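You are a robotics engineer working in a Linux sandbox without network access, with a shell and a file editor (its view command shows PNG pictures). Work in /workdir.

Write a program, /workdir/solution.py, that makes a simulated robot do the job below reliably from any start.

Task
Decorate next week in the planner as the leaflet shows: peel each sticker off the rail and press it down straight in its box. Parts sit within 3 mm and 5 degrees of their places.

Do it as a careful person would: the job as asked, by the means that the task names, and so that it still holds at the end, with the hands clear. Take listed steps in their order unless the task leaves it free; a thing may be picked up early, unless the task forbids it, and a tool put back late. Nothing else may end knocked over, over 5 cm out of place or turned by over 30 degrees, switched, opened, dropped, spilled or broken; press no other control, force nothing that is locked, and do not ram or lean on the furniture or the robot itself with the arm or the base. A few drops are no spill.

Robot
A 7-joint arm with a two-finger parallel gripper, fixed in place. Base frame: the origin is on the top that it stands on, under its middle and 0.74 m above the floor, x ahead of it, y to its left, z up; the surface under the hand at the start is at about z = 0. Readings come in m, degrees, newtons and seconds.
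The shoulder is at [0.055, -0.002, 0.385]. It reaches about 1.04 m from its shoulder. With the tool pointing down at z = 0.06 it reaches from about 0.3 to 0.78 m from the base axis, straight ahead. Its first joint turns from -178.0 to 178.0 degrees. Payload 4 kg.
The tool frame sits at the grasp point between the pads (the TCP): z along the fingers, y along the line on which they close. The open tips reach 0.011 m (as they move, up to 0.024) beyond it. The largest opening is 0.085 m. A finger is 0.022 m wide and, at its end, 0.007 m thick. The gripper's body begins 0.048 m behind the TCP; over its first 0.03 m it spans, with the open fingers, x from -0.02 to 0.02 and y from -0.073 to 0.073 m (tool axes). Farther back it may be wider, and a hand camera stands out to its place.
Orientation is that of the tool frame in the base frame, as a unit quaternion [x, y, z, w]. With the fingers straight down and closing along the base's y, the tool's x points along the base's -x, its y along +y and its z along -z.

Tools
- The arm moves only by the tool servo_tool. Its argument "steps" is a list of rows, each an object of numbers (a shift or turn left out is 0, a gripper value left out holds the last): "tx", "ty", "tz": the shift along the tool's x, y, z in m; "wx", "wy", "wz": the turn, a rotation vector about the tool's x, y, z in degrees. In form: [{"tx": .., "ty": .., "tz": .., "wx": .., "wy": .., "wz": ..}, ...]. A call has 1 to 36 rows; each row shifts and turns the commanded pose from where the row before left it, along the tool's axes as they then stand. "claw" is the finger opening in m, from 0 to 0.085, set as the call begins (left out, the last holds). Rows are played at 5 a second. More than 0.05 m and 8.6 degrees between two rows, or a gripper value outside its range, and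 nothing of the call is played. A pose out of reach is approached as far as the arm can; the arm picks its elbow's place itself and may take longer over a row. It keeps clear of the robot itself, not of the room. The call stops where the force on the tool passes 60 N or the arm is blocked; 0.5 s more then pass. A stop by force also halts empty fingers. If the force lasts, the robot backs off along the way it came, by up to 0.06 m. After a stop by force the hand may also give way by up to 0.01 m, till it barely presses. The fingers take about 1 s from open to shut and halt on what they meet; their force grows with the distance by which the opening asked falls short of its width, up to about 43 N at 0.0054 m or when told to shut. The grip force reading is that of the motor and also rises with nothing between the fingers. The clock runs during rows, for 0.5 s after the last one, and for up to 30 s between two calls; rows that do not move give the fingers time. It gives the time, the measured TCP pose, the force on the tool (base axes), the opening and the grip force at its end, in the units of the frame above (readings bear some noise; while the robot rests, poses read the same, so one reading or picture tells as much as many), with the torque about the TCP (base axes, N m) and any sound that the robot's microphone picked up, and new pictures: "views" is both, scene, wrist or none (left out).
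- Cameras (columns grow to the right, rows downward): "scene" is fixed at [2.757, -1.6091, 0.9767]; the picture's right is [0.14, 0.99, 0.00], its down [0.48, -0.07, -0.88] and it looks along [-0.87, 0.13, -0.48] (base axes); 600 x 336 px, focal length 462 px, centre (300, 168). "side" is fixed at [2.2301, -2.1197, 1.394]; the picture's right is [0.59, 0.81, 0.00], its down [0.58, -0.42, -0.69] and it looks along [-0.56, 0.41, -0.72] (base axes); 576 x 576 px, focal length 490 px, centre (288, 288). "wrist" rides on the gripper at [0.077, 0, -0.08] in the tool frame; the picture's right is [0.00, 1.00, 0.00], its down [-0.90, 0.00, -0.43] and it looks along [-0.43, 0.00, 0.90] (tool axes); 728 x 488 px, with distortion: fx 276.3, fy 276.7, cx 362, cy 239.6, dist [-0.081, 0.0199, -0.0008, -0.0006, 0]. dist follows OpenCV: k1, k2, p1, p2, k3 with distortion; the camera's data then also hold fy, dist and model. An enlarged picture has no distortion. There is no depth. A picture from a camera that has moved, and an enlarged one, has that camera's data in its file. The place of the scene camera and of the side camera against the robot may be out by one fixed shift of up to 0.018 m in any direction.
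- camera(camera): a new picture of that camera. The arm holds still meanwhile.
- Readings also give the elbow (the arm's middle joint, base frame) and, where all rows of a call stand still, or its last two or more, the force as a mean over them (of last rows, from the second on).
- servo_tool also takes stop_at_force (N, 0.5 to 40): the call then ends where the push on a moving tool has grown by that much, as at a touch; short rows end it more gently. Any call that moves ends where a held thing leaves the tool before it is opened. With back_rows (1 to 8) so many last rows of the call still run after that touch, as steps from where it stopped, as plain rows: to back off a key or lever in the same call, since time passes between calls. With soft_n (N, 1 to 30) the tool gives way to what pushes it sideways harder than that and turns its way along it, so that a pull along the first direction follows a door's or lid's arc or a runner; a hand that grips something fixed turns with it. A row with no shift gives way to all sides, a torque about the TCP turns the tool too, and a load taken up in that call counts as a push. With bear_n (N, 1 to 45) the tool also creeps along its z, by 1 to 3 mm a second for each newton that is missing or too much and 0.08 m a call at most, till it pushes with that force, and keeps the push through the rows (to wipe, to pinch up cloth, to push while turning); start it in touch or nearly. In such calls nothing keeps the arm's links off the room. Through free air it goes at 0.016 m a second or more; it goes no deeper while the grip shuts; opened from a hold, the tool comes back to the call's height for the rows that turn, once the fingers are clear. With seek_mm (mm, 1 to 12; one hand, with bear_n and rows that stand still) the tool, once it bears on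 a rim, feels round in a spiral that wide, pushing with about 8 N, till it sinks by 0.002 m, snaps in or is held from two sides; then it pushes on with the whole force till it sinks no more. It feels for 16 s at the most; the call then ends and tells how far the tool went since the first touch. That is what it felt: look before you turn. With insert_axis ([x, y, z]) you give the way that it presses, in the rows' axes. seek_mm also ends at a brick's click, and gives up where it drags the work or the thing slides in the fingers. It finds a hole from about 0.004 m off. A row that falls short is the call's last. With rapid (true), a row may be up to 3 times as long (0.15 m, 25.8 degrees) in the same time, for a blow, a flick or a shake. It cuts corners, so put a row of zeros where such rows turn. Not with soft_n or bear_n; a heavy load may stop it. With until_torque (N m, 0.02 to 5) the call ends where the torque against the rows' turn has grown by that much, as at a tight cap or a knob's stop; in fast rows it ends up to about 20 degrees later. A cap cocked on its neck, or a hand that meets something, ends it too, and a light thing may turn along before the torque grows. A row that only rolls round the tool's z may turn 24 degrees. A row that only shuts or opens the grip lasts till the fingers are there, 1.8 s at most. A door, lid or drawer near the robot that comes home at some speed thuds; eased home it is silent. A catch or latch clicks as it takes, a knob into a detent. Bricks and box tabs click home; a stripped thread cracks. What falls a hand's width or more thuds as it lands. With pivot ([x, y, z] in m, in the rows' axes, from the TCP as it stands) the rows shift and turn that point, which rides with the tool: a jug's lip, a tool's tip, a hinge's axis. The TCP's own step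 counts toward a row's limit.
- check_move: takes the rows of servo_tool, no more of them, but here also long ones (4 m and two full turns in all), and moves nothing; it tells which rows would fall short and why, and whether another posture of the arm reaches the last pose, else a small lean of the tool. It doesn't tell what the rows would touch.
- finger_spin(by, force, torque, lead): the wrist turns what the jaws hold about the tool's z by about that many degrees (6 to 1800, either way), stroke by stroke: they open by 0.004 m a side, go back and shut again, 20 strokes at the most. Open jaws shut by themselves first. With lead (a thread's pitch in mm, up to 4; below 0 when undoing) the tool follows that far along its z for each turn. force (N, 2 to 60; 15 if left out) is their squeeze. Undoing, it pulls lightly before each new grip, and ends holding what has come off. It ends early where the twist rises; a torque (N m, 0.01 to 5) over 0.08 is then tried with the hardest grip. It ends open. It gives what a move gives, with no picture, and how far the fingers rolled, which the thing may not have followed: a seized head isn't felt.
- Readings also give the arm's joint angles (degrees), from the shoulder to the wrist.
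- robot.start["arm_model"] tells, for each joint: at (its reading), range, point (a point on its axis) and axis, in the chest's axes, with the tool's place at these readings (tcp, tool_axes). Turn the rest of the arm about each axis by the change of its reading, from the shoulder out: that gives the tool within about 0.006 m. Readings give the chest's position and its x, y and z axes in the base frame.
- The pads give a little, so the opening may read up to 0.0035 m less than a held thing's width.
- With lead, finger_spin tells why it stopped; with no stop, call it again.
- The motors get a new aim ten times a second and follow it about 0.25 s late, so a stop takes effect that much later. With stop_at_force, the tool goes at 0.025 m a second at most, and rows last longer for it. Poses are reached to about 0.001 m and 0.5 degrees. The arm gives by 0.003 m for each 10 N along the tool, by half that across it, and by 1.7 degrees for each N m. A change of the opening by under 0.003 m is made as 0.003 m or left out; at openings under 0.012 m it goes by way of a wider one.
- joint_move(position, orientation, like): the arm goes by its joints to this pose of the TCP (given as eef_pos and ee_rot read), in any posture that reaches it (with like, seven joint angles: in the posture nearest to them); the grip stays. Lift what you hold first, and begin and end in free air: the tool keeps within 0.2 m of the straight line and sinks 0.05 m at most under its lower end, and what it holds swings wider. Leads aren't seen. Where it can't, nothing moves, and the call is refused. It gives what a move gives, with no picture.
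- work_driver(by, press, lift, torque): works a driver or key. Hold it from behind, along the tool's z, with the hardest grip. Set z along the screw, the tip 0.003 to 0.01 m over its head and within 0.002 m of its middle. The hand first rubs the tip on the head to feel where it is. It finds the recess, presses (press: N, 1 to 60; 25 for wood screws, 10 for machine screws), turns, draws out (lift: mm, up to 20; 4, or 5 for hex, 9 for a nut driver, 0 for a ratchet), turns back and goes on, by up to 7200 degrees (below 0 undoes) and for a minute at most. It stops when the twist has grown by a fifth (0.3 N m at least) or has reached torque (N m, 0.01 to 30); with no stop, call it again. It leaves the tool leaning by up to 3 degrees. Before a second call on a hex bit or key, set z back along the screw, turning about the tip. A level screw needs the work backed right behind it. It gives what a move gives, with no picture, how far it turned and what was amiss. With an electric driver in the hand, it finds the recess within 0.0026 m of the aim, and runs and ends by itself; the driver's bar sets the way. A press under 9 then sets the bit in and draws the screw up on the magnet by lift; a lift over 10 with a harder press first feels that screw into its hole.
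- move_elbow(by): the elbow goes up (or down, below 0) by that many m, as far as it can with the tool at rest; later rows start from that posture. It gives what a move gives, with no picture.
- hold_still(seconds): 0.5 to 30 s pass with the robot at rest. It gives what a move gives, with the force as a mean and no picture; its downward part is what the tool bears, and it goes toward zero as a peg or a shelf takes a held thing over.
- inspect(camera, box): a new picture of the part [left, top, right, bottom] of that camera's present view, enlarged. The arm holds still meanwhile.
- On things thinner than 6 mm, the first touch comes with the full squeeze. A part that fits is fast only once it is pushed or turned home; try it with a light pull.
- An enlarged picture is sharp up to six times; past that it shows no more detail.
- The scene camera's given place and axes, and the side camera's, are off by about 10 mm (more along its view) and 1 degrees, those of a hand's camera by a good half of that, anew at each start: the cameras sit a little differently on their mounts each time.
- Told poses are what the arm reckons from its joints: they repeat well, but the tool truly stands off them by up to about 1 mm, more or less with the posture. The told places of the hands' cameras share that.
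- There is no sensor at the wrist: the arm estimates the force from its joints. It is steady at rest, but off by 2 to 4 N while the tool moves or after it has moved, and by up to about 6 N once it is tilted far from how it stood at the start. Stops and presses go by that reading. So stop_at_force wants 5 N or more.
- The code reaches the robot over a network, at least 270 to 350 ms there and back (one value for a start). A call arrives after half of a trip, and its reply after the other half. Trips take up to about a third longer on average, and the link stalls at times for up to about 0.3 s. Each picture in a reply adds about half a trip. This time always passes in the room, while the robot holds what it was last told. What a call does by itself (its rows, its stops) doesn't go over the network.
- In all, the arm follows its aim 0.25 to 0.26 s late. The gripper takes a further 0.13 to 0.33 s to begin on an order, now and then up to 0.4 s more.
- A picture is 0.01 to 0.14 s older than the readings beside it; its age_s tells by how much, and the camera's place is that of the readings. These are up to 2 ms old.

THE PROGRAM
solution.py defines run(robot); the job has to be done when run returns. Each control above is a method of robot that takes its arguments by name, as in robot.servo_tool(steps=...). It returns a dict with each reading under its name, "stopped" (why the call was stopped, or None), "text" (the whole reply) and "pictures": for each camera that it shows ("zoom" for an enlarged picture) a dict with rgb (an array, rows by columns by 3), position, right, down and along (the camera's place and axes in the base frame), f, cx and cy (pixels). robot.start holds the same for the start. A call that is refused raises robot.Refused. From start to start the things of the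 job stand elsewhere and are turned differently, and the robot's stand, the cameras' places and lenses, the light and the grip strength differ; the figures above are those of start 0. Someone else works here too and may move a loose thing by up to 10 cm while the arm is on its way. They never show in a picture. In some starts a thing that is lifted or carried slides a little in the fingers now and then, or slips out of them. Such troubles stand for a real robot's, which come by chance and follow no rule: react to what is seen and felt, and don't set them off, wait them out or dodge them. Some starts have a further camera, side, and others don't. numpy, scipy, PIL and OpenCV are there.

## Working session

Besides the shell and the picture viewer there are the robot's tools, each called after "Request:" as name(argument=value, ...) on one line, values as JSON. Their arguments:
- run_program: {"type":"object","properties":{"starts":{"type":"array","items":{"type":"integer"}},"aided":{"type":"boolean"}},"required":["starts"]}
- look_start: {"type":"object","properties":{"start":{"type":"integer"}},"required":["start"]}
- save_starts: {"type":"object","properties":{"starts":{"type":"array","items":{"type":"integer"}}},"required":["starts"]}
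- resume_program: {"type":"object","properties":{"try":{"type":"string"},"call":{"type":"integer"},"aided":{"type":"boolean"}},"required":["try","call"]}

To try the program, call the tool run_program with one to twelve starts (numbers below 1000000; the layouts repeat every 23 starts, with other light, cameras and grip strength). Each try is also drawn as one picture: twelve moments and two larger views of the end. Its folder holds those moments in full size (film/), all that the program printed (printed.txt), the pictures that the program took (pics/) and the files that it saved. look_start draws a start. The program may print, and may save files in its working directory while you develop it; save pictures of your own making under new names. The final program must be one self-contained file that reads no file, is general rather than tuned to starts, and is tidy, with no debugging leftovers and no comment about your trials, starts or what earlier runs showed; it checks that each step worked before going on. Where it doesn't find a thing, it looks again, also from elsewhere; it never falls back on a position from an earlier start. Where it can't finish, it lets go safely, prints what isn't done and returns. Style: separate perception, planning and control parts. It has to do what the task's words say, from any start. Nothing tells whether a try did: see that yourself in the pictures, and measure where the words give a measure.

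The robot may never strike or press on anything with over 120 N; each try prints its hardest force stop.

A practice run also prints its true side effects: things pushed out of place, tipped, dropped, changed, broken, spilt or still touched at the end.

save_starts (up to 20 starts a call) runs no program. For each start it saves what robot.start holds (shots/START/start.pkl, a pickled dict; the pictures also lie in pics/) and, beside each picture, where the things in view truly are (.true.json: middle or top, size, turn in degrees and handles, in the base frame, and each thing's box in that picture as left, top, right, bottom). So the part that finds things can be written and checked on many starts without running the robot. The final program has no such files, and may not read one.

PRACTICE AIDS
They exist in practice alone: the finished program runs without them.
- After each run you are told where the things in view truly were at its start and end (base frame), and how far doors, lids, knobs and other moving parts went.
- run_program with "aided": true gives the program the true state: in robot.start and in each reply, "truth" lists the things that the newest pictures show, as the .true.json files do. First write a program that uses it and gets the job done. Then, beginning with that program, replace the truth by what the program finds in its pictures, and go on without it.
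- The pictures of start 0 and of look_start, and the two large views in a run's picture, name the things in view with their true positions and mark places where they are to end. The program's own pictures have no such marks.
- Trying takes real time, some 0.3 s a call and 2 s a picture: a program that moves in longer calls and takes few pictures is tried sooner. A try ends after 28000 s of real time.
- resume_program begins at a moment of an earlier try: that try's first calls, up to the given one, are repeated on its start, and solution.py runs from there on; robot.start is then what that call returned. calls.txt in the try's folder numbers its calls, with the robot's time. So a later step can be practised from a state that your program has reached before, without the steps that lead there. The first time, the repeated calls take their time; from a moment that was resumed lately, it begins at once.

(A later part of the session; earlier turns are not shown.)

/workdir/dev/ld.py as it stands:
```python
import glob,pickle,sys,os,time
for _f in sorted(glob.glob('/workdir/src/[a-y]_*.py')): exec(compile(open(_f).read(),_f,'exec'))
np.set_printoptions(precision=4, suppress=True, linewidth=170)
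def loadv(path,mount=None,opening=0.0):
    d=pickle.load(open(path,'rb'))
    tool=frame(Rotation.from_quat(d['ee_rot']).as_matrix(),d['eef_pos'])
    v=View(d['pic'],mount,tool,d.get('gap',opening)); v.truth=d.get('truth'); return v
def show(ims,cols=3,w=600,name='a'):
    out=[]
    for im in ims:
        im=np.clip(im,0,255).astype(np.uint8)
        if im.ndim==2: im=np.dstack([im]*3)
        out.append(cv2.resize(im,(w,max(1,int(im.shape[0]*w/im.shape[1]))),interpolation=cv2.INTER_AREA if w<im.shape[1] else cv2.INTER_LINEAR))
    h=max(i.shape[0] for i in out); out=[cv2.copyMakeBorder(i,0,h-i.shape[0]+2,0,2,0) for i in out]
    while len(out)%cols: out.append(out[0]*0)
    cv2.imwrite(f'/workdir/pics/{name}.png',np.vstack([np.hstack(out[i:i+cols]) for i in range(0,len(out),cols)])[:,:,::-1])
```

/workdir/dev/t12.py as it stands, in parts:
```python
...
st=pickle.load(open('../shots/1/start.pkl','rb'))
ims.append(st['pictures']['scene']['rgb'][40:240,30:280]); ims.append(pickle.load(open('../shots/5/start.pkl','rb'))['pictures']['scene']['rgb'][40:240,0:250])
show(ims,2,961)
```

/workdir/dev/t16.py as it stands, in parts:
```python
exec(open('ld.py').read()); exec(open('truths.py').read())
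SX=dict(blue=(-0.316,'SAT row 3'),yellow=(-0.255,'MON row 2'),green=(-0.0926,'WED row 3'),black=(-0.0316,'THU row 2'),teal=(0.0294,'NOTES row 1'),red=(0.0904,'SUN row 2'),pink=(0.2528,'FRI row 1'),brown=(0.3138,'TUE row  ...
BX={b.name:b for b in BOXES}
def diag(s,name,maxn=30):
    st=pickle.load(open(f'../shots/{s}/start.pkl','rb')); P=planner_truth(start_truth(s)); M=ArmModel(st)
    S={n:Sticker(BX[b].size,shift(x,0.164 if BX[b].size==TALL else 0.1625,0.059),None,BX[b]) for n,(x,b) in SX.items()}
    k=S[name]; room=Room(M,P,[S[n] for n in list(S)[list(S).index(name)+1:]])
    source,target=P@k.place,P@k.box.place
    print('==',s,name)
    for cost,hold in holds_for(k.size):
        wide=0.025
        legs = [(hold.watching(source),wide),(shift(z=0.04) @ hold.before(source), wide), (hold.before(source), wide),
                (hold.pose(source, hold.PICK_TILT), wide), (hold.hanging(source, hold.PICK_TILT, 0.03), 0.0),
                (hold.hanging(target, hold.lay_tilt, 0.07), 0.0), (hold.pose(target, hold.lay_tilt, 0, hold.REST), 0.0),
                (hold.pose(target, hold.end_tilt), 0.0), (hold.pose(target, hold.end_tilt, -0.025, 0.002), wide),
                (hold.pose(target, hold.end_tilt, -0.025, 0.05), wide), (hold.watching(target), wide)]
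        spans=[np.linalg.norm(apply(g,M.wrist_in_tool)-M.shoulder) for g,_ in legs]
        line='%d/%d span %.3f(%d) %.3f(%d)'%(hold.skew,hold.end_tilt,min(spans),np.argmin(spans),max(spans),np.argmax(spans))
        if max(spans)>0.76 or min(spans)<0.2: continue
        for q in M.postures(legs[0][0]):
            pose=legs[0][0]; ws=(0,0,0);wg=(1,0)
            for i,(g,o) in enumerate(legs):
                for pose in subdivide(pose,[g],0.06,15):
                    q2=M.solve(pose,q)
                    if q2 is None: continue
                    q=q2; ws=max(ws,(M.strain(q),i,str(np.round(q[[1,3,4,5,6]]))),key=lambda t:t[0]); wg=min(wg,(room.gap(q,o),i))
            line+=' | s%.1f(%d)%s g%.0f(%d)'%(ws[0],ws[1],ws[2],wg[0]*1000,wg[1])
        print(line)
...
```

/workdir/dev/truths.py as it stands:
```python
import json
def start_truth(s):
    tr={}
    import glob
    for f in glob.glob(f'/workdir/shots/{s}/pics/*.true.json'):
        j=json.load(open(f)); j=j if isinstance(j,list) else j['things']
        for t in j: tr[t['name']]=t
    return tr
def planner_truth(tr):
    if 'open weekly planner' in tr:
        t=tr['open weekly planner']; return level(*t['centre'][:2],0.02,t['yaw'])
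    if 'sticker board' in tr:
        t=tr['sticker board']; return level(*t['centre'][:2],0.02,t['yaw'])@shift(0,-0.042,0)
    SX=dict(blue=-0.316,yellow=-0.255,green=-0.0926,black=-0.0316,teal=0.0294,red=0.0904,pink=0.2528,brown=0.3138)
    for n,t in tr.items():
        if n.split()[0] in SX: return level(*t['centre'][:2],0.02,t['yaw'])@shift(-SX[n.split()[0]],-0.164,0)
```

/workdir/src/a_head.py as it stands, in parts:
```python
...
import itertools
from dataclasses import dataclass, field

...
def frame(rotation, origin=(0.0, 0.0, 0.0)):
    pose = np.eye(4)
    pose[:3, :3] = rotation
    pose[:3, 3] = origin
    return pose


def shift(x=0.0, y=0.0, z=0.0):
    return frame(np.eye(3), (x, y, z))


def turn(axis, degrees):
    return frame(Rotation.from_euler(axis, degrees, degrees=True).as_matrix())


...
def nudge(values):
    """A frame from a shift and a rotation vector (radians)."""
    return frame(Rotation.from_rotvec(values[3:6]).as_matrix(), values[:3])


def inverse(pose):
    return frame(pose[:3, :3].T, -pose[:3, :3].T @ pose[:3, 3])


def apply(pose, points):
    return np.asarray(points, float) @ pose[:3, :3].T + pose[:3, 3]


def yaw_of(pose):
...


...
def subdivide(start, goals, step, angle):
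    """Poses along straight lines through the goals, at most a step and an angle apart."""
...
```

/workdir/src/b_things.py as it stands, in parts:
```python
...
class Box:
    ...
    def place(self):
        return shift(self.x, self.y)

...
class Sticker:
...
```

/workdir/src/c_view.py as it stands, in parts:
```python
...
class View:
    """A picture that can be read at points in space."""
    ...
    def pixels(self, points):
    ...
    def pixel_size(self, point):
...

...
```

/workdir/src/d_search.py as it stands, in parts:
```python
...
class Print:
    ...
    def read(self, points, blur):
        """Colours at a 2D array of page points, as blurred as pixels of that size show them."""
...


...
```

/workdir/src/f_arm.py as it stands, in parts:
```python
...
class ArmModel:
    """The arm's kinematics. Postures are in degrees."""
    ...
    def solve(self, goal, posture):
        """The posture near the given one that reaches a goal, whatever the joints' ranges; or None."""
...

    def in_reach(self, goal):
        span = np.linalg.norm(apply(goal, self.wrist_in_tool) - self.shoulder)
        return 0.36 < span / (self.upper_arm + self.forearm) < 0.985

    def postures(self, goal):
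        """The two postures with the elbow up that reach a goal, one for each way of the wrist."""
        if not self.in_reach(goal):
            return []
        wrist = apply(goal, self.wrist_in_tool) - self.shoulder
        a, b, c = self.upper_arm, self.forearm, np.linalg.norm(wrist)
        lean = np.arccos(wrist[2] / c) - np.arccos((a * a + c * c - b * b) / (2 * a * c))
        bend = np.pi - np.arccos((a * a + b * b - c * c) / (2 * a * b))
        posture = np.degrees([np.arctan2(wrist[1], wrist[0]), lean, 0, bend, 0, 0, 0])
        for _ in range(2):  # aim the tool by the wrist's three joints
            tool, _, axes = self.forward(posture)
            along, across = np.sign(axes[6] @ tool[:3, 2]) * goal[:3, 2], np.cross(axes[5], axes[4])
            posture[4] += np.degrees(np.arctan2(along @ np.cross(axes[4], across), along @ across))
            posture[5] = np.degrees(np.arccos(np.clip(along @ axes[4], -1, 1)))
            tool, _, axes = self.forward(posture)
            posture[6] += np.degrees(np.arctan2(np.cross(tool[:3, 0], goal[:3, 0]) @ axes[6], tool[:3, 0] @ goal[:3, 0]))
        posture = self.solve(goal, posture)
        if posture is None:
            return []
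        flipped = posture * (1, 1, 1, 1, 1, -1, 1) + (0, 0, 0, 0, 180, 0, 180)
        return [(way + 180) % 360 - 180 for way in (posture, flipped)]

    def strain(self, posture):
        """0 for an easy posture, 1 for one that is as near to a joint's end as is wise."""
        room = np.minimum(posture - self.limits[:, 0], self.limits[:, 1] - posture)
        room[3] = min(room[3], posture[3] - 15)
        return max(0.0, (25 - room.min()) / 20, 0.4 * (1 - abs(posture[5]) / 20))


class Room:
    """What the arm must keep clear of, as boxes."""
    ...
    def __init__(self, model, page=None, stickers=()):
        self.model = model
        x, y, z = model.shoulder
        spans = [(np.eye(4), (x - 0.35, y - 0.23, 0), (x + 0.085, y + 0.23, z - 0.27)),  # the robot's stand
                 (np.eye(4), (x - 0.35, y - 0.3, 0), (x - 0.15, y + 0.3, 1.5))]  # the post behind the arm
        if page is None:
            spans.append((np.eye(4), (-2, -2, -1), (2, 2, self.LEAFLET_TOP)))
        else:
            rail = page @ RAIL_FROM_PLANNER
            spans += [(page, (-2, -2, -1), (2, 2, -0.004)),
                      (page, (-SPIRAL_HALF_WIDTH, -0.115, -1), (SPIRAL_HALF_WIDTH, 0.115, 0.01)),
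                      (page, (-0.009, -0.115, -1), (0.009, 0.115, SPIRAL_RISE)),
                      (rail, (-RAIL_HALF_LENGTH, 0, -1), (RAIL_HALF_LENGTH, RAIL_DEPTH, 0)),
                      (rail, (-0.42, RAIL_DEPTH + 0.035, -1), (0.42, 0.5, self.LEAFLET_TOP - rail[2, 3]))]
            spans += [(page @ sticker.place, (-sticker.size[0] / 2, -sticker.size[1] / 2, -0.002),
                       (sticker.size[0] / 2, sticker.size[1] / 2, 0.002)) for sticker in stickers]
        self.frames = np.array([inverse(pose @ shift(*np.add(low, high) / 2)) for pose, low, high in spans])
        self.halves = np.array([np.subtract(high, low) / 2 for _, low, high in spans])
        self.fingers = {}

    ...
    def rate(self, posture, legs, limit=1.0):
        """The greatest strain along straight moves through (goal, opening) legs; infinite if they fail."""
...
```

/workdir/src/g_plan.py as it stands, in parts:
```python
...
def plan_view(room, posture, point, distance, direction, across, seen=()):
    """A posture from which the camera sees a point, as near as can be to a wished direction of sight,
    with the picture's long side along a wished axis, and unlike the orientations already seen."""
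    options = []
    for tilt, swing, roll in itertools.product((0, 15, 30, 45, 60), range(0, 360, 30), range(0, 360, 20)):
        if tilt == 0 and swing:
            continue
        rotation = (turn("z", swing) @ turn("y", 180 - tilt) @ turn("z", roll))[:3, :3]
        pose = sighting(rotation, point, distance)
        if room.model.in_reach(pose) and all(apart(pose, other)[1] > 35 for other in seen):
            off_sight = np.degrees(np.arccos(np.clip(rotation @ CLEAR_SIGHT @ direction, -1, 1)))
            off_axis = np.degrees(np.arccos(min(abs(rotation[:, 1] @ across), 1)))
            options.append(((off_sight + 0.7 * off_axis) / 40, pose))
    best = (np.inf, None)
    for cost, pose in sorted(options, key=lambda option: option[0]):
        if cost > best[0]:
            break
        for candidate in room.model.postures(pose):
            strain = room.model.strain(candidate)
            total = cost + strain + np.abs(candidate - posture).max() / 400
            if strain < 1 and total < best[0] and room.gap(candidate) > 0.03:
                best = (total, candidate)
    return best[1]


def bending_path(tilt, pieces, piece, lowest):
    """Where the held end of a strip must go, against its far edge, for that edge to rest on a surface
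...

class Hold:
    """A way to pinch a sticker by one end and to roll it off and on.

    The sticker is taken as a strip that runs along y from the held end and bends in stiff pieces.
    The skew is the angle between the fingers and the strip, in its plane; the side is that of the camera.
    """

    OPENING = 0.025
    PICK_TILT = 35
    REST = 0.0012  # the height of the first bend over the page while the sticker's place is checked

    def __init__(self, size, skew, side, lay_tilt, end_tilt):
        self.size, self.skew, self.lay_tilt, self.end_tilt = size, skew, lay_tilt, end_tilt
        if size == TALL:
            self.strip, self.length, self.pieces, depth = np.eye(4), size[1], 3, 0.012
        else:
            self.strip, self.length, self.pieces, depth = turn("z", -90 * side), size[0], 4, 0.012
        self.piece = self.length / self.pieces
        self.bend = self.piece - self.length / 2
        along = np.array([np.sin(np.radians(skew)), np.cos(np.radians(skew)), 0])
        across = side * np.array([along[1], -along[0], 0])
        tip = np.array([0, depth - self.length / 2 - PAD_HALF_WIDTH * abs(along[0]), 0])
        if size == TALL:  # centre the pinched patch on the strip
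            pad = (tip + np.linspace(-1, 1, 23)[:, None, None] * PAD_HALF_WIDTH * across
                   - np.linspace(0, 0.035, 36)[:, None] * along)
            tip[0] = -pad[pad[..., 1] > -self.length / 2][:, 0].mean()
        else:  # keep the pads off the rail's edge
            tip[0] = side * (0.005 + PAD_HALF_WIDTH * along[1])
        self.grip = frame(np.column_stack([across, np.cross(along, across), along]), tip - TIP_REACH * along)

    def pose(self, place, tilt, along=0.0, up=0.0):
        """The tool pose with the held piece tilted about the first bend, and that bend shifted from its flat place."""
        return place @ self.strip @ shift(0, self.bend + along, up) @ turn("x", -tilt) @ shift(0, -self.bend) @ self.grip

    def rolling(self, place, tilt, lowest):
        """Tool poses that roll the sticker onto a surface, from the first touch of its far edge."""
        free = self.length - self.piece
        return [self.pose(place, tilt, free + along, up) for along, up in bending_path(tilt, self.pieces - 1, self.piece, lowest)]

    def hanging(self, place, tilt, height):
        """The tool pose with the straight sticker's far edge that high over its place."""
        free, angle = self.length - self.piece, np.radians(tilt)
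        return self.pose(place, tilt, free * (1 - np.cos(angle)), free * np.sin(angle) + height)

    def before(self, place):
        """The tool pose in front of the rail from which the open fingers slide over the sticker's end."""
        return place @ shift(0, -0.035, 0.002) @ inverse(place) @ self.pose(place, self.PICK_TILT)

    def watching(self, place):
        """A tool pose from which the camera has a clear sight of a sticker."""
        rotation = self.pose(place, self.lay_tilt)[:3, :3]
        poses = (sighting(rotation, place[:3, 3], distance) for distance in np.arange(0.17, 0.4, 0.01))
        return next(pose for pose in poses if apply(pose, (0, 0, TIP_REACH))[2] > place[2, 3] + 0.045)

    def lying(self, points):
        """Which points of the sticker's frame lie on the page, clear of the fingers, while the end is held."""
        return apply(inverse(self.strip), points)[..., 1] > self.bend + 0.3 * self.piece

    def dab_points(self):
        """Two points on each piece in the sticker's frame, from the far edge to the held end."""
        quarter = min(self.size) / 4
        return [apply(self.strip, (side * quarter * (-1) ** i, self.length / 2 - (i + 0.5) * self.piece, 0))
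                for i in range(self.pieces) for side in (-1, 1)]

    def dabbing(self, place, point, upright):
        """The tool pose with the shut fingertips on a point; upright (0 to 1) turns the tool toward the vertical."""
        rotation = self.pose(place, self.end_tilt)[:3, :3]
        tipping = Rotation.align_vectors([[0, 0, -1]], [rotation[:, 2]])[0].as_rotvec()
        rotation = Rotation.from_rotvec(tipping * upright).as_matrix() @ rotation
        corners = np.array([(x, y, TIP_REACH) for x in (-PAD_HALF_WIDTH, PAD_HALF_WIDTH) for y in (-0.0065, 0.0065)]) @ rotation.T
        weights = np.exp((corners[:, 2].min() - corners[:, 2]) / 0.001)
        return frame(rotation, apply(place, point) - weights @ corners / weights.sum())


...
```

```bash
cd /workdir/src && python - <<'E'
s=open('a_head.py').read()
s=s.replace('''    return frame(Rotation.from_euler(axis, degrees, degrees=True).as_matrix())
''','''    i, j = {"x": (1, 2), "y": (2, 0), "z": (0, 1)}[axis]
    cos, sin = np.cos(np.radians(degrees)), np.sin(np.radians(degrees))
    pose = np.eye(4)
    pose[i, i], pose[i, j], pose[j, i], pose[j, j] = cos, -sin, sin, cos
    return pose
''')
s=s.replace("from dataclasses import dataclass, field","from dataclasses import dataclass")
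open('a_head.py','w').write(s)
s=open('f_arm.py').read()
a=s.index('    def in_reach(');b=s.index('    def postures(')
s=s[:a]+'''    def elbow_bend(self, goal):
        a, b = self.upper_arm, self.forearm
        span = np.linalg.norm(apply(goal, self.wrist_in_tool) - self.shoulder)
        return float(np.degrees(np.arccos(np.clip((span * span - a * a - b * b) / (2 * a * b), -1, 1))))

    def reach_strain(self, goal):
        """The strain that a pose puts on the elbow, however the other joints stand."""
        bend = self.elbow_bend(goal)
        return max(0.0, (40 - bend) / 22, (bend - self.limits[3, 1] + 20) / 16)

'''+s[b:]
s=s.replace("""        if not self.in_reach(goal):
            return []
""","""        if self.reach_strain(goal) > 1:
            return []
""")
s=s.replace("""        bend = np.pi - np.arccos((a * a + b * b - c * c) / (2 * a * b))
        posture = np.degrees([np.arctan2(wrist[1], wrist[0]), lean, 0, bend, 0, 0, 0])
""","""        posture = np.array([np.degrees(np.arctan2(wrist[1], wrist[0])), np.degrees(lean), 0, self.elbow_bend(goal), 0, 0, 0])
""")
s=s.replace("""        room = np.minimum(posture - self.limits[:, 0], self.limits[:, 1] - posture)
        room[3] = min(room[3], posture[3] - 15)
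        return max(0.0, (25 - room.min()) / 20, 0.4 * (1 - abs(posture[5]) / 20))
""","""        room = np.minimum(posture - self.limits[:, 0], self.limits[:, 1] - posture).min()
        return max(0.0, (20 - room) / 16, (40 - posture[3]) / 22, 0.3 * (1 - abs(posture[5]) / 20))
""")
open('f_arm.py','w').write(s)

s=open('g_plan.py').read()
s=s.replace("room.model.in_reach(pose) and all(apart","room.model.reach_strain(pose) < 1 and all(apart")
a=s.index('class Hold:')
s=s[:a]+'''class Hold:
    """A way to pinch a sticker by one end and to roll it off the rail and onto the page.

    The sticker is taken as a strip that runs along y from the held end and bends in stiff pieces.
    heading: the strip's turn against the sticker; skew: the fingers' turn against the strip, in its plane;
    side: on which side of the fingers the camera is.
    """

    OPENING = 0.025
    REST = 0.0012  # the height of the first bend over the page while the sticker's place is checked

    def __init__(self, size, heading, skew, side):
        self.strip, self.skew = turn("z", heading), skew
        self.width, self.length = size if size == TALL else size[::-1]
        self.pieces = 3 if size == TALL else 4
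        self.piece = self.length / self.pieces
        self.bend = self.piece - self.length / 2
        along = np.array([np.sin(np.radians(skew)), np.cos(np.radians(skew)), 0])
        across = side * np.array([along[1], -along[0], 0])
        pad = (np.linspace(-1, 1, 45)[:, None, None] * PAD_HALF_WIDTH * across
               - np.linspace(0, 0.035, 71)[:, None] * along).reshape(-1, 3)
        if size == TALL:  # the pinched patch is centred on the end piece
            y = self.bend - 0.004 - pad[:, 1].max()
            x = -pad[pad[:, 1] + y > -self.length / 2, 0].mean()
        else:  # it lies on the part of the end piece that stands out over the rail's edge
            front = -np.sign(heading)
            x = front * (0.005 - (front * pad[:, 0]).min())
            y = self.bend - 0.005 - pad[np.abs(pad[:, 0] + x) < self.width / 2, 1].max()
        self.grip = frame(np.column_stack([across, np.cross(along, across), along]), (x, y, 0) - TIP_REACH * along)

    def pose(self, place, tilt, along=0.0, up=0.0):
        """The tool pose with the held piece tilted about the first bend, and that bend shifted from its flat place."""
        return place @ self.strip @ shift(0, self.bend + along, up) @ turn("x", -tilt) @ shift(0, -self.bend) @ self.grip

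    def rolling(self, place, tilt, lowest):
        """Tool poses that roll the sticker onto a surface, from the first touch of its far edge."""
        free = self.length - self.piece
        return [self.pose(place, tilt, free + along, up) for along, up in bending_path(tilt, self.pieces - 1, self.piece, lowest)]

    def hanging(self, place, tilt, height):
        """The tool pose with the straight sticker's far edge that high over its place."""
        free, angle = self.length - self.piece, np.radians(tilt)
        return self.pose(place, tilt, free * (1 - np.cos(angle)), free * np.sin(angle) + height)

    def before(self, place, tilt):
        """The tool pose in front of the rail from which the open fingers slide over the sticker's end."""
        return shift(*(place[:3, :3] @ (0, -0.025, 0))) @ self.pose(place, tilt)

    def lying(self, points):
        """Which points of the sticker's frame lie on the page, clear of the fingers, while the end is held."""
        return apply(inverse(self.strip), points)[..., 1] > self.bend + 0.3 * self.piece

    def dab_points(self):
        """Two points on each piece in the sticker's frame, from the far edge to the held end."""
        return [apply(self.strip, (side * (-1) ** i * self.width / 4, self.length / 2 - (i + 0.5) * self.piece, 0))
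                for i in range(self.pieces) for side in (-1, 1)]


@dataclass
class Plan:
    hold: Hold
    pick_tilt: float
    lay_tilt: float
    end_tilt: float
    posture: np.ndarray = None  # at the first pose of the legs

    def legs(self, source, target):
        """The main tool poses from the rail to the page, each with the fingers' opening."""
        hold, wide = self.hold, Hold.OPENING
        return [(shift(z=0.05) @ hold.before(source, self.pick_tilt), wide),
                (hold.before(source, self.pick_tilt), wide),
                (hold.pose(source, self.pick_tilt), wide),
                (hold.hanging(source, self.pick_tilt, 0.025), 0.0),
                (hold.hanging(target, self.lay_tilt, 0.08), 0.0),
                (hold.pose(target, self.lay_tilt, 0, hold.REST), 0.0),
                (hold.pose(target, self.end_tilt), 0.0),
                (hold.pose(target, self.end_tilt, -0.015, 0.002), 0.013),
                (hold.pose(target, self.end_tilt, -0.015, 0.06), 0.013)]


def plans_for(size):
    """(cost, plan) for the ways to carry a sticker of this size; the plainer, the cheaper."""
    if size == TALL:
        holds = [(0.0, Hold(size, 0, 0, side)) for side in (1, -1)]
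        holds += [(skew / 120, Hold(size, 0, side * skew, side)) for skew in (8, 15, 22, 30, 38, 45, 50, 55, 60) for side in (1, -1)]
        lays = [(0.0, 65, 88), (0.2, 74, 88), (0.3, 65, 78)]
    else:
        holds = [(skew / 120, Hold(size, 90 * end, end * skew, side))
                 for skew in (8, 20, 32, 44, 55) for end in (1, -1) for side in (1, -1)]
        lays = [(0.0, 65, 88), (0.1, 65, 76), (0.2, 60, 66), (0.25, 74, 88)]
    picks = [(0.0, 35), (0.15, 45), (0.4, 55)]
    return [(a + b + c, Plan(hold, pick, lay, end)) for (a, hold), (b, pick), (c, lay, end) in itertools.product(holds, picks, lays)]


def plan_sticker(room, posture, source, target, size, barred=()):
    """The plan with which the arm can best bring a sticker from the rail to its box, or None."""
    options = []
    for cost, plan in plans_for(size):
        legs = plan.legs(source, target)
        strain = max(room.model.reach_strain(goal) for goal, _ in legs)
        if strain < 1 and not any(np.allclose(plan.hold.grip, other.hold.grip) for other in barred):
            options.append((cost + strain, cost, plan, legs))
    best = (np.inf, None)
    for least, cost, plan, legs in sorted(options, key=lambda option: option[0]):
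        if least > best[0] - 0.05:
            break
        for candidate in room.model.postures(legs[0][0]):
            known = cost + np.abs(candidate - posture).max() / 2000
            total = known + room.rate(candidate, legs, min(1.0, best[0] - known))
            if total < best[0]:
                best, plan.posture = (total, plan), candidate
    return best[1], best[0]


def dab_pose(rotation, point):
    """The tool pose of this orientation with the lowest part of the shut fingertips on a point."""
    corners = np.array([(x, y, TIP_REACH) for x in (-PAD_HALF_WIDTH, PAD_HALF_WIDTH) for y in (-0.0065, 0.0065)]) @ rotation.T
    weights = np.exp((corners[:, 2].min() - corners[:, 2]) / 0.001)
    return frame(rotation, point - weights @ corners / weights.sum())


def plan_dabs(room, posture, hold, place):
    """A posture over a sticker and the tool poses for pressing it down, as upright as can be; or (None, None)."""
    points = apply(place, hold.dab_points())
    outward = np.cross(points.mean(0) - room.model.shoulder, (0, 0, 1))
    outward /= np.linalg.norm(outward)
    best = (np.inf, None, None)
    for lean, spin in itertools.product((0, 10, -10, 20, 30, 40), (0, 180)):
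        if abs(lean) / 40 > best[0]:
            break
        rotation = (nudge(np.r_[0, 0, 0, outward * np.radians(lean)]) @ place @ hold.strip @ turn("z", spin) @ turn("x", 180))[:3, :3]
        poses = [dab_pose(rotation, point) for point in points]
        for candidate in room.model.postures(shift(z=0.05) @ poses[0]):
            cost = abs(lean) / 40 + np.abs(candidate - posture).max() / 1000 + room.rate(candidate, [(pose, 0.0) for pose in poses])
            if cost < best[0]:
                best = (cost, candidate, poses)
    return best[1:]
'''
open('g_plan.py','w').write(s)
E
cd ../dev; cat > t15.py <<'E'
exec(open('ld.py').read()); exec(open('truths.py').read())
SX=dict(blue=(-0.316,'SAT row 3'),yellow=(-0.255,'MON row 2'),green=(-0.0926,'WED row 3'),black=(-0.0316,'THU row 2'),teal=(0.0294,'NOTES row 1'),red=(0.0904,'SUN row 2'),pink=(0.2528,'FRI row 1'),brown=(0.3138,'TUE row 1'),purple=(-0.1738,'SAT-SUN strip'),orange=(0.1716,'MON-TUE strip'))
BX={b.name:b for b in BOXES}
done=set()
for s in map(int,sys.argv[1:]):
    st=pickle.load(open(f'../shots/{s}/start.pkl','rb')); P=planner_truth(start_truth(s))
    M=ArmModel(st); key=tuple(np.round(apply(inverse(P),(0.06,0,0))*50))
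    if key in done: continue
    done.add(key)
    S=[Sticker(BX[b].size,shift(x,0.164 if BX[b].size==TALL else 0.1625,0.059),None,BX[b]) for n,(x,b) in SX.items()]
    q=M.home.copy(); out=[]; t0=time.time()
    for i,k in enumerate(S):
        room=Room(M,P,S[i+1:])
        p,c=plan_sticker(room,q,P@k.place,P@k.box.place,k.size)
        if p is None: out.append(list(SX)[i][:3]+':NONE'); continue
        q=p.posture
        qq,d=plan_dabs(room,q,p.hold,P@k.box.place)
        out.append('%s:%s%d/%d/%d/%d c%.1f d%s'%(list(SX)[i][:3],{0:'',90:'R',-90:'L'}[round(yaw_of(p.hold.strip))],p.hold.skew,p.pick_tilt,p.lay_tilt,p.end_tilt,c,'X' if d is None else '%d'%np.degrees(np.arccos(min(1,-d[0][2,2])))))
    print(s,np.round(apply(inverse(P),M.shoulder)[:2],2),' '.join(out).replace('/35/65/88','').replace(' d0',''),'%.0fs'%(time.time()-t0))
E
python t15.py $(seq 0 23)
```

```text
0 [-0.46  0.4 ] blu:45 c0.4 d20 yel:0 c0.1 gre:15 c0.1 bla:15 c0.1 tea:15 c0.2 red:38 c0.3 d20 pin:50 c0.5 bro:60 c0.5 pur:L-8/35/60/66 c0.9 d20 ora:L-8 c0.1 1s
1 [0.47 0.41] blu:-60 c0.6 yel:-50 c0.4 d9 gre:-30 c0.3 bla:-15 c0.2 tea:-30 c0.3 d9 red:-8 c0.1 pin:0 c0.1 bro:-15 c0.2 pur:R8 c0.1 ora:R8/35/60/66 c0.8 d20 2s
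2 [-0.48 -0.1 ] blu:NONE yel:-22/45/65/88 c0.5 gre:0 c0.0 bla:0 c0.0 tea:-8 c0.1 red:0 c0.0 pin:15 c0.2 bro:15/45/65/88 c0.8 pur:NONE ora:L-44 c0.4 2s
4 [-0.53  0.35] blu:45 c0.4 d20 yel:0 c0.0 gre:15 c0.1 bla:22 c0.2 tea:15 c0.2 red:38 c0.3 d20 pin:50 c0.7 bro:60/45/65/88 c0.7 pur:NONE ora:L-8 c0.1 2s
5 [-0.46  0.35] blu:30 c0.3 d9 yel:0 c0.1 gre:0 c0.0 bla:8 c0.2 tea:8 c0.2 red:30 c0.3 d9 pin:38 c0.4 bro:50 c0.5 pur:NONE ora:L-8 c0.2 1s
6 [-0.36  0.4 ] blu:22 c0.4 yel:0 c0.0 gre:0 c0.0 bla:8 c0.1 tea:8 c0.2 red:22 c0.2 pin:30 c0.4 bro:45 c0.5 pur:L-8/45/65/76 c0.9 d9 ora:L-8 c0.1 1s
11 [-0.41  0.4 ] blu:38 c0.4 d9 yel:0 c0.1 gre:8 c0.2 bla:8 c0.1 tea:0/45/65/88 c0.2 red:30 c0.3 d9 pin:38 c0.4 bro:50 c0.5 pur:L-8/35/60/66 c0.9 d20 ora:L-8 c0.1 2s
14 [0.48 0.36] blu:-60 c0.6 yel:-45 c0.4 d9 gre:-22 c0.2 bla:-15 c0.1 tea:-22 c0.2 d9 red:-8 c0.1 pin:0 c0.1 bro:-8 c0.2 pur:R8 c0.1 ora:R8/35/65/76 c1.2 d20 1s
16 [-0.46 -0.05] blu:-22 c1.1 yel:-30 c0.4 d9 gre:0 c0.0 bla:0 c0.0 tea:-15 c0.1 d9 red:0 c0.0 pin:8 c0.2 bro:15 c0.8 pur:R8/35/74/88 c1.2 ora:L-44 c0.4 d9 2s
19 [-0.53  0.39] blu:50 c0.4 d20 yel:0 c0.0 gre:22 c0.2 bla:22 c0.2 tea:22 c0.3 red:45 c0.4 d20 pin:50/45/65/88 c0.7 d9 bro:60/55/65/88 c0.9 pur:NONE ora:L-8 c0.1 1s
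```

```bash
cd /workdir/dev; cat > t17.py <<'E'
exec(open('ld.py').read())
ims=[]
for s,c in ((2,'side'),(18,'side'),(18,'scene'),(16,'side'),(1,'scene'),(4,'scene'),(14,'scene'),(6,'scene'),(12,'scene')):
    st=pickle.load(open(f'../shots/{s}/start.pkl','rb')); v=View(st['pictures'][c]); M=ArmModel(st)
    print(s,M.shoulder)
    u=v.pixels(np.array([0.03,0,0.15])); r=int(0.42/v.pixel_size([0,0,0.15])); k=600/(2*r)
    A=np.array([[k,0,300-k*u[0]],[0,k,300-k*u[1]]]); im=cv2.warpAffine(255*(v.rgb/255)**0.7,A,(600,600),flags=cv2.INTER_CUBIC)
    pts=v.pixels(np.array([(0.128,-0.129,0.107),(0.128,0.211,0.107),(-0.25,0.211,0.107),(-0.25,-0.129,0.107)]))@A[:,:2].T+A[:,2]
    cv2.polylines(im,[pts.astype(np.int32)],True,(255,0,0),1); cv2.putText(im,str(s),(5,20),0,0.7,(255,0,0),2)
    ims.append(im)
show(ims,3,500)
E
python t17.py
```

```text
2 [ 0.0618 -0.0051  0.385 ]
18 [0.0653 0.0008 0.3849]
18 [0.0653 0.0008 0.3849]
16 [ 0.0638 -0.0041  0.3849]
1 [ 0.0634 -0.0043  0.3848]
4 [ 0.0649 -0.002   0.3847]
14 [ 0.0592 -0.0053  0.3848]
6 [ 0.0586 -0.0052  0.3847]
12 [ 0.056  -0.0034  0.3848]
```

View /workdir/pics/a.png

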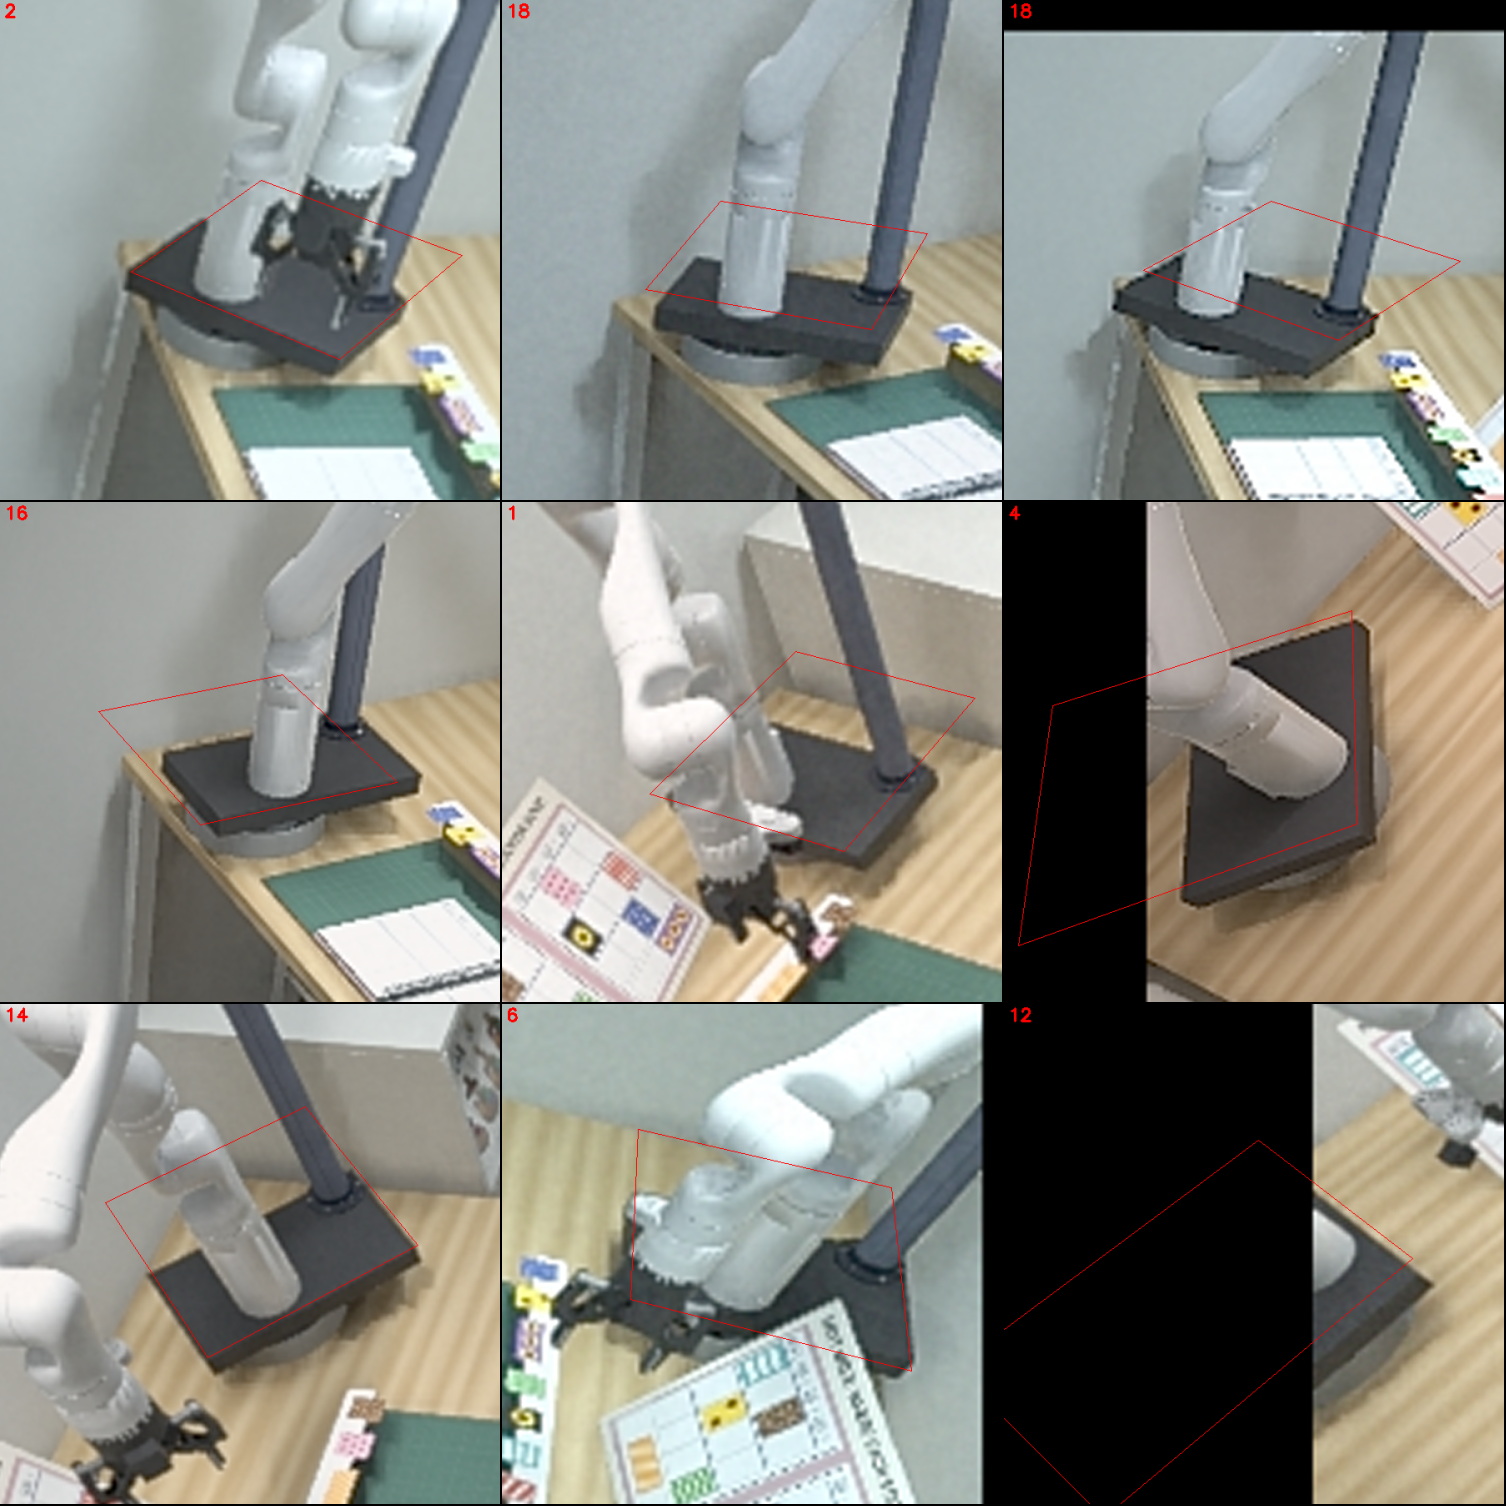

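```bash
cd /workdir/src && python - <<'E'
s=open('f_arm.py').read()
a=s.index('        x, y, z = model.shoulder');b=s.index('        if page is None:')
s=s[:a]+'''        base = shift(*(model.shoulder - (0.06, 0, 0.385)))
        spans = [(base, (-0.1, -0.135, 0), (0.135, 0.22, 0.11)),  # the robot's stand
                 (base, (-0.08, 0.13, 0), (-0.01, 0.2, 1.5)),  # the post on it
                 (base, (-1, -2, 0), (-0.16, 2, 2))]  # the wall behind it
'''+s[b:]
s=s.replace('''                      (rail, (-0.42, RAIL_DEPTH + 0.035, -1), (0.42, 0.5, self.LEAFLET_TOP - rail[2, 3]))]
''','''                      (rail, (-0.36, RAIL_DEPTH + 0.035, -1), (0.36, 0.5, self.LEAFLET_TOP - rail[2, 3])),
                      (rail, (-2, 0.36, -1), (2, 2, 2))]  # the wall behind the leaflet
''')
open('f_arm.py','w').write(s)
s=open('g_plan.py').read()
a=s.index('    if size == TALL:\n        holds');b=s.index('    return [(a + b + c')
s=s[:a]+'''    if size == TALL:
        holds = [(0.0, Hold(size, 0, 0, side)) for side in (1, -1)]
        holds += [(skew / 120, Hold(size, 0, side * skew, side))
                  for skew in (8, 15, 19, 23, 30, 38, 45, 50, 55, 60) for side in (1, -1)]
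        picks = [(0.0, 35), (0.15, 45), (0.15, 26), (0.4, 55)]
        lays = [(0.0, 65, 88), (0.2, 74, 88), (0.3, 65, 78)]
    else:
        holds = [(abs(skew - 8) / 120, Hold(size, 90 * end, end * skew, side))
                 for skew in (4, 8, 14, 22, 32, 44) for end in (1, -1) for side in (1, -1)]
        picks = [(0.0, 35), (0.15, 45), (0.1, 26), (0.25, 18)]
        lays = [(0.0, 65, 88), (0.1, 65, 76), (0.2, 60, 66), (0.3, 54, 58), (0.45, 50, 50), (0.25, 74, 88), (0.4, 80, 88)]
'''+s[b:]
open('g_plan.py','w').write(s)
E
cd ../dev; python t15.py $(seq 0 23)
```

```text
0 [-0.46  0.4 ] blu:45 c0.4 d20 yel:0 c0.1 gre:15 c0.1 bla:15 c0.1 tea:15 c0.2 red:38 c0.3 d20 pin:50 c0.5 bro:60 c0.5 pur:L-8/35/60/66 c0.9 d20 ora:L-8 c0.0 2s
1 [0.47 0.41] blu:-60 c0.6 yel:-50 c0.4 d9 gre:-30 c0.3 bla:-19 c0.2 tea:-30 c0.3 d9 red:-8 c0.1 pin:0 c0.1 bro:-15 c0.2 pur:R8 c0.0 ora:R8/35/60/66 c0.7 d20 2s
2 [-0.48 -0.1 ] blu:NONE yel:-23 c0.3 gre:0 c0.0 bla:0 c0.0 tea:-8 c0.1 red:0 c0.0 pin:15 c0.2 bro:15/45/65/88 c0.8 pur:R8/35/80/88 c0.7 ora:L-44 c0.4 2s
4 [-0.53  0.35] blu:45 c0.4 d20 yel:0 c0.0 gre:15 c0.1 bla:19 c0.2 tea:15 c0.2 red:38 c0.3 d20 pin:50 c0.7 bro:60/45/65/88 c0.7 pur:L-8/35/54/58 c1.3 d29 ora:L-8 c0.0 2s
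5 [-0.46  0.35] blu:30 c0.3 d9 yel:0 c0.1 gre:0 c0.0 bla:8 c0.2 tea:8 c0.2 red:30 c0.3 d9 pin:38 c0.4 bro:50 c0.5 pur:L-14/18/60/66 c0.9 d20 ora:L-8 c0.0 2s
6 [-0.36  0.4 ] blu:23 c0.3 yel:0 c0.0 gre:0 c0.0 bla:8 c0.1 tea:8 c0.2 red:19 c0.2 pin:30 c0.4 bro:45 c0.5 pur:L-14/35/60/66 c0.3 d9 ora:L-8 c0.0 2s
11 [-0.41  0.4 ] blu:38 c0.4 d9 yel:0 c0.1 gre:8 c0.2 bla:8 c0.1 tea:0/45/65/88 c0.2 red:30 c0.3 d9 pin:38 c0.4 bro:50 c0.5 pur:L-8/35/60/66 c0.8 d20 ora:L-8 c0.0 2s
14 [0.48 0.36] blu:-60 c0.6 yel:-45 c0.4 d9 gre:-23 c0.2 bla:-15 c0.1 tea:-23 c0.2 d9 red:-8 c0.1 pin:0 c0.1 bro:-8 c0.2 pur:R8 c0.0 ora:R14/26/60/66 c0.8 d20 2s
16 [-0.46 -0.05] blu:-19/26/65/88 c1.1 yel:-23 c0.3 d9 gre:0 c0.0 bla:0 c0.0 tea:-15 c0.1 d9 red:0 c0.0 pin:8 c0.2 bro:15 c0.8 pur:R8/35/80/88 c0.4 ora:L-44 c0.4 d9 2s
19 [-0.53  0.39] blu:50 c0.4 d20 yel:0 c0.0 gre:23 c0.2 bla:23 c0.2 tea:15/45/65/88 c0.3 red:45 c0.4 d20 pin:50/45/65/88 c0.7 d9 bro:60/55/65/88 c0.9 pur:L-4/35/54/58 c1.3 d29 ora:L-8 c0.0 2s
```

```bash
cd /workdir/dev; cat > t16.py <<'E'
exec(open('ld.py').read()); exec(open('truths.py').read())
SX=dict(blue=(-0.316,'SAT row 3'),yellow=(-0.255,'MON row 2'),green=(-0.0926,'WED row 3'),black=(-0.0316,'THU row 2'),teal=(0.0294,'NOTES row 1'),red=(0.0904,'SUN row 2'),pink=(0.2528,'FRI row 1'),brown=(0.3138,'TUE row 1'),purple=(-0.1738,'SAT-SUN strip'),orange=(0.1716,'MON-TUE strip'))
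BX={b.name:b for b in BOXES}
def diag(s,name,maxn=10):
    st=pickle.load(open(f'../shots/{s}/start.pkl','rb')); P=planner_truth(start_truth(s)); M=ArmModel(st)
    S={n:Sticker(BX[b].size,shift(x,0.164 if BX[b].size==TALL else 0.1625,0.059),None,BX[b]) for n,(x,b) in SX.items()}
    k=S[name]; room=Room(M,P,[S[n] for n in list(S)[list(S).index(name)+1:]])
    source,target=P@k.place,P@k.box.place
    print('==',s,name)
    opts=sorted([(max(M.reach_strain(g) for g,_ in p.legs(source,target)),i,p) for i,(c,p) in enumerate(plans_for(k.size))])
    for rs,_,p in opts[:maxn]:
        legs=p.legs(source,target)
        line='%d/%d/%d/%d/%d side %d rs %.2f bends %s'%(yaw_of(p.hold.strip),p.hold.skew,p.pick_tilt,p.lay_tilt,p.end_tilt,np.sign(p.hold.grip[0,0]),rs,[int(M.elbow_bend(g)) for g,_ in legs])
        for q in M.postures(legs[0][0]):
            pose=legs[0][0]; ws=(0,0,0);wg=(1,0)
            for i,(g,o) in enumerate(legs):
                for pose in subdivide(pose,[g],0.06,15):
                    q2=M.solve(pose,q)
                    if q2 is None: continue
                    q=q2; ws=max(ws,(M.strain(q),i,str(np.round(q[[1,3,4,5,6]]))),key=lambda t:t[0]); wg=min(wg,(room.gap(q,o),i))
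            line+=' | s%.1f(%d)%s g%.0f(%d)'%(ws[0],ws[1],ws[2],wg[0]*1000,wg[1])
        print(line)
for a in sys.argv[1:]:
    s,n=a.split(':'); diag(int(s),n,7)
E
python t16.py 2:blue 16:blue 19:purple 4:purple
```

```text
== 2 blue
0/-19/26/74/88 side -1 rs 0.60 bends [134, 130, 131, 134, 28, 28, 29, 29, 30] | s1.1(6)[  81.   32.  -29.   90. -173.] g-21(1) | s0.6(3)[ 67. 135. 110. -53. 102.] g-21(1)
0/-19/26/65/88 side -1 rs 0.73 bends [134, 130, 131, 134, 27, 24, 29, 29, 30] | s1.1(6)[  81.   32.  -30.   90. -173.] g-21(1) | s0.6(5)[ 85.  26. 141. -96.  19.] g-21(1)
0/-19/26/65/78 side -1 rs 0.73 bends [134, 130, 131, 134, 27, 24, 29, 28, 29] | s0.7(6)[  81.   31.  -34.   91. -167.] g-21(1) | s0.6(5)[ 85.  26. 141. -96.  19.] g-21(1)
0/-19/35/65/88 side -1 rs 0.82 bends [137, 134, 135, 138, 27, 24, 29, 29, 30] | s1.1(6)[  81.   32.  -28.   90. -173.] g-22(1) | s0.8(3)[ 58. 138. 105. -48.  95.] g-22(1)
0/-19/35/74/88 side -1 rs 0.82 bends [137, 134, 135, 138, 28, 28, 29, 29, 30] | s1.2(6)[  81.   32.  -28.   90. -173.] g-22(1) | s0.8(3)[ 58. 138. 105. -48.  95.] g-22(1)
0/-19/35/65/78 side -1 rs 0.82 bends [137, 134, 135, 138, 27, 24, 29, 28, 29] | s0.8(3)[ 58. 138. -75.  48. -85.] g-22(1) | s0.8(3)[ 58. 138. 105. -48.  95.] g-22(1)
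0/-15/26/65/88 side -1 rs 0.83 bends [138, 133, 134, 138, 39, 37, 40, 41, 41] | s0.9(6)[  76.   43.  -30.   81. -170.] g-25(1) | s0.8(3)[ 68. 138. 104. -52. 110.] g-25(1)
== 16 blue
0/-23/26/74/88 side -1 rs 0.58 bends [133, 128, 130, 133, 29, 27, 31, 30, 31] | s1.0(6)[  82.   30.  -26.   94. -171.] g7(5) | s0.7(5)[ 84.  25. 149. -98.  17.] g7(5)
0/-19/26/65/88 side -1 rs 0.75 bends [136, 131, 133, 136, 37, 34, 41, 41, 42] | s0.8(6)[  77.   41.  -27.   85. -168.] g5(1) | s0.7(3)[ 67. 136. 119. -49. 101.] g5(1)
0/-19/26/74/88 side -1 rs 0.75 bends [136, 131, 133, 136, 40, 39, 41, 41, 42] | s0.8(6)[  77.   41.  -26.   85. -168.] g5(1) | s0.7(3)[ 67. 136. 119. -49. 101.] g5(1)
0/-19/26/65/78 side -1 rs 0.75 bends [136, 131, 133, 136, 37, 34, 40, 39, 40] | s0.7(3)[ 67. 136. -61.  49. -79.] g5(1) | s0.7(3)[ 67. 136. 119. -49. 101.] g5(1)
0/-23/35/74/88 side -1 rs 0.80 bends [136, 133, 134, 137, 29, 27, 31, 30, 31] | s1.0(6)[  82.   30.  -25.   94. -171.] g7(5) | s0.7(3)[ 58. 137. 120. -47.  88.] g7(5)
0/-23/35/65/88 side -1 rs 0.89 bends [136, 133, 134, 137, 25, 20, 31, 30, 31] | s1.0(5)[  89.   17.  -34.  104. -161.] g6(5) | s1.0(5)[  89.   17.  146. -104.   19.] g6(5)
0/-23/35/65/78 side -1 rs 0.89 bends [136, 133, 134, 137, 25, 20, 28, 28, 29] | s1.0(5)[  89.   17.  -34.  104. -161.] g6(5) | s1.0(5)[  89.   17.  146. -104.   19.] g6(5)
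== 19 purple
-90/-8/18/50/50 side -1 rs 0.42 bends [125, 120, 124, 128, 30, 33, 33, 38, 41] | s2.5(4)[  75.   33.  -59.   63. -195.] g-12(1) | s0.3(4)[ 75.  33. 122. -63. -15.] g-12(1)
-90/-8/18/50/50 side 1 rs 0.43 bends [125, 120, 124, 128, 30, 33, 33, 38, 41] | s0.3(4)[ 75.  33. -58.  63. -15.] g-1(2) | s2.5(4)[  75.   33.  122.  -63. -195.] g-1(2)
-90/-8/26/50/50 side -1 rs 0.45 bends [127, 124, 128, 132, 30, 33, 33, 38, 41] | s2.5(4)[  75.   33.  -58.   63. -195.] g-1(2) | s0.4(3)[ 62. 132.  86. -64. 102.] g-1(2)
-90/-8/26/50/50 side 1 rs 0.46 bends [128, 124, 128, 132, 30, 33, 33, 38, 41] | s0.5(3)[ 62. 132. -94.  64. 102.] g-1(2) | s2.5(4)[  75.   33.  123.  -63. -195.] g-1(2)
-90/-4/18/54/58 side -1 rs 0.46 bends [128, 124, 127, 132, 32, 38, 32, 37, 39] | s2.8(4)[  73.   35.  -54.   60. -200.] g-14(1) | s0.5(3)[ 73. 132.  85. -73. 115.] g-14(1)
-90/-4/18/50/50 side -1 rs 0.46 bends [128, 124, 127, 132, 40, 42, 42, 46, 49] | s2.3(4)[  71.   42.  -58.   55. -192.] g-14(1) | s0.5(3)[ 73. 132.  85. -73. 115.] g-14(1)
-90/-8/45/50/50 side -1 rs 0.46 bends [128, 127, 132, 132, 30, 33, 33, 38, 41] | s2.5(4)[  75.   33.  -55.   62. -196.] g-0(7) | s0.5(3)[ 49. 133.  82. -44.  84.] g-0(7)
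== 4 purple
-90/-14/18/50/50 side 1 rs 0.44 bends [125, 120, 124, 128, 30, 32, 32, 37, 41] | s0.6(4)[ 77.  28. -58.  70. -17.] g-1(7) | s2.7(4)[  77.   27.  122.  -70. -198.] g-1(7)
-90/-14/18/50/50 side -1 rs 0.45 bends [125, 120, 124, 128, 30, 32, 32, 37, 40] | s2.7(4)[  78.   27.  -58.   70. -198.] g-11(2) | s0.6(4)[ 78.  27. 122. -70. -18.] g-11(2)
-90/-14/26/50/50 side -1 rs 0.46 bends [128, 124, 128, 132, 30, 32, 32, 37, 40] | s2.7(4)[  77.   27.  -57.   69. -198.] g-1(7) | s0.6(4)[ 78.  27. 123. -69. -18.] g-1(7)
-90/-14/26/50/50 side 1 rs 0.46 bends [128, 124, 128, 132, 30, 32, 32, 37, 41] | s0.6(4)[ 77.  27. -57.  69. -18.] g-1(7) | s2.7(4)[  77.   27.  123.  -69. -198.] g-1(7)
-90/-14/45/50/50 side -1 rs 0.47 bends [129, 127, 131, 132, 30, 32, 32, 37, 40] | s2.7(4)[  77.   27.  -55.   69. -198.] g-1(7) | s0.6(4)[ 77.  27. 126. -69. -18.] g-1(7)
-90/-14/45/50/50 side 1 rs 0.47 bends [129, 127, 132, 132, 30, 32, 32, 37, 41] | s0.6(4)[ 77.  27. -55.  69. -18.] g-1(7) | s2.7(4)[  77.   27.  125.  -69. -198.] g-1(7)
-90/-14/35/50/50 side -1 rs 0.56 bends [129, 127, 131, 133, 30, 32, 32, 37, 40] | s2.7(4)[  77.   27.  -56.   69. -198.] g-1(7) | s0.6(4)[ 77.  27. 124. -69. -18.] g-1(7)
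```

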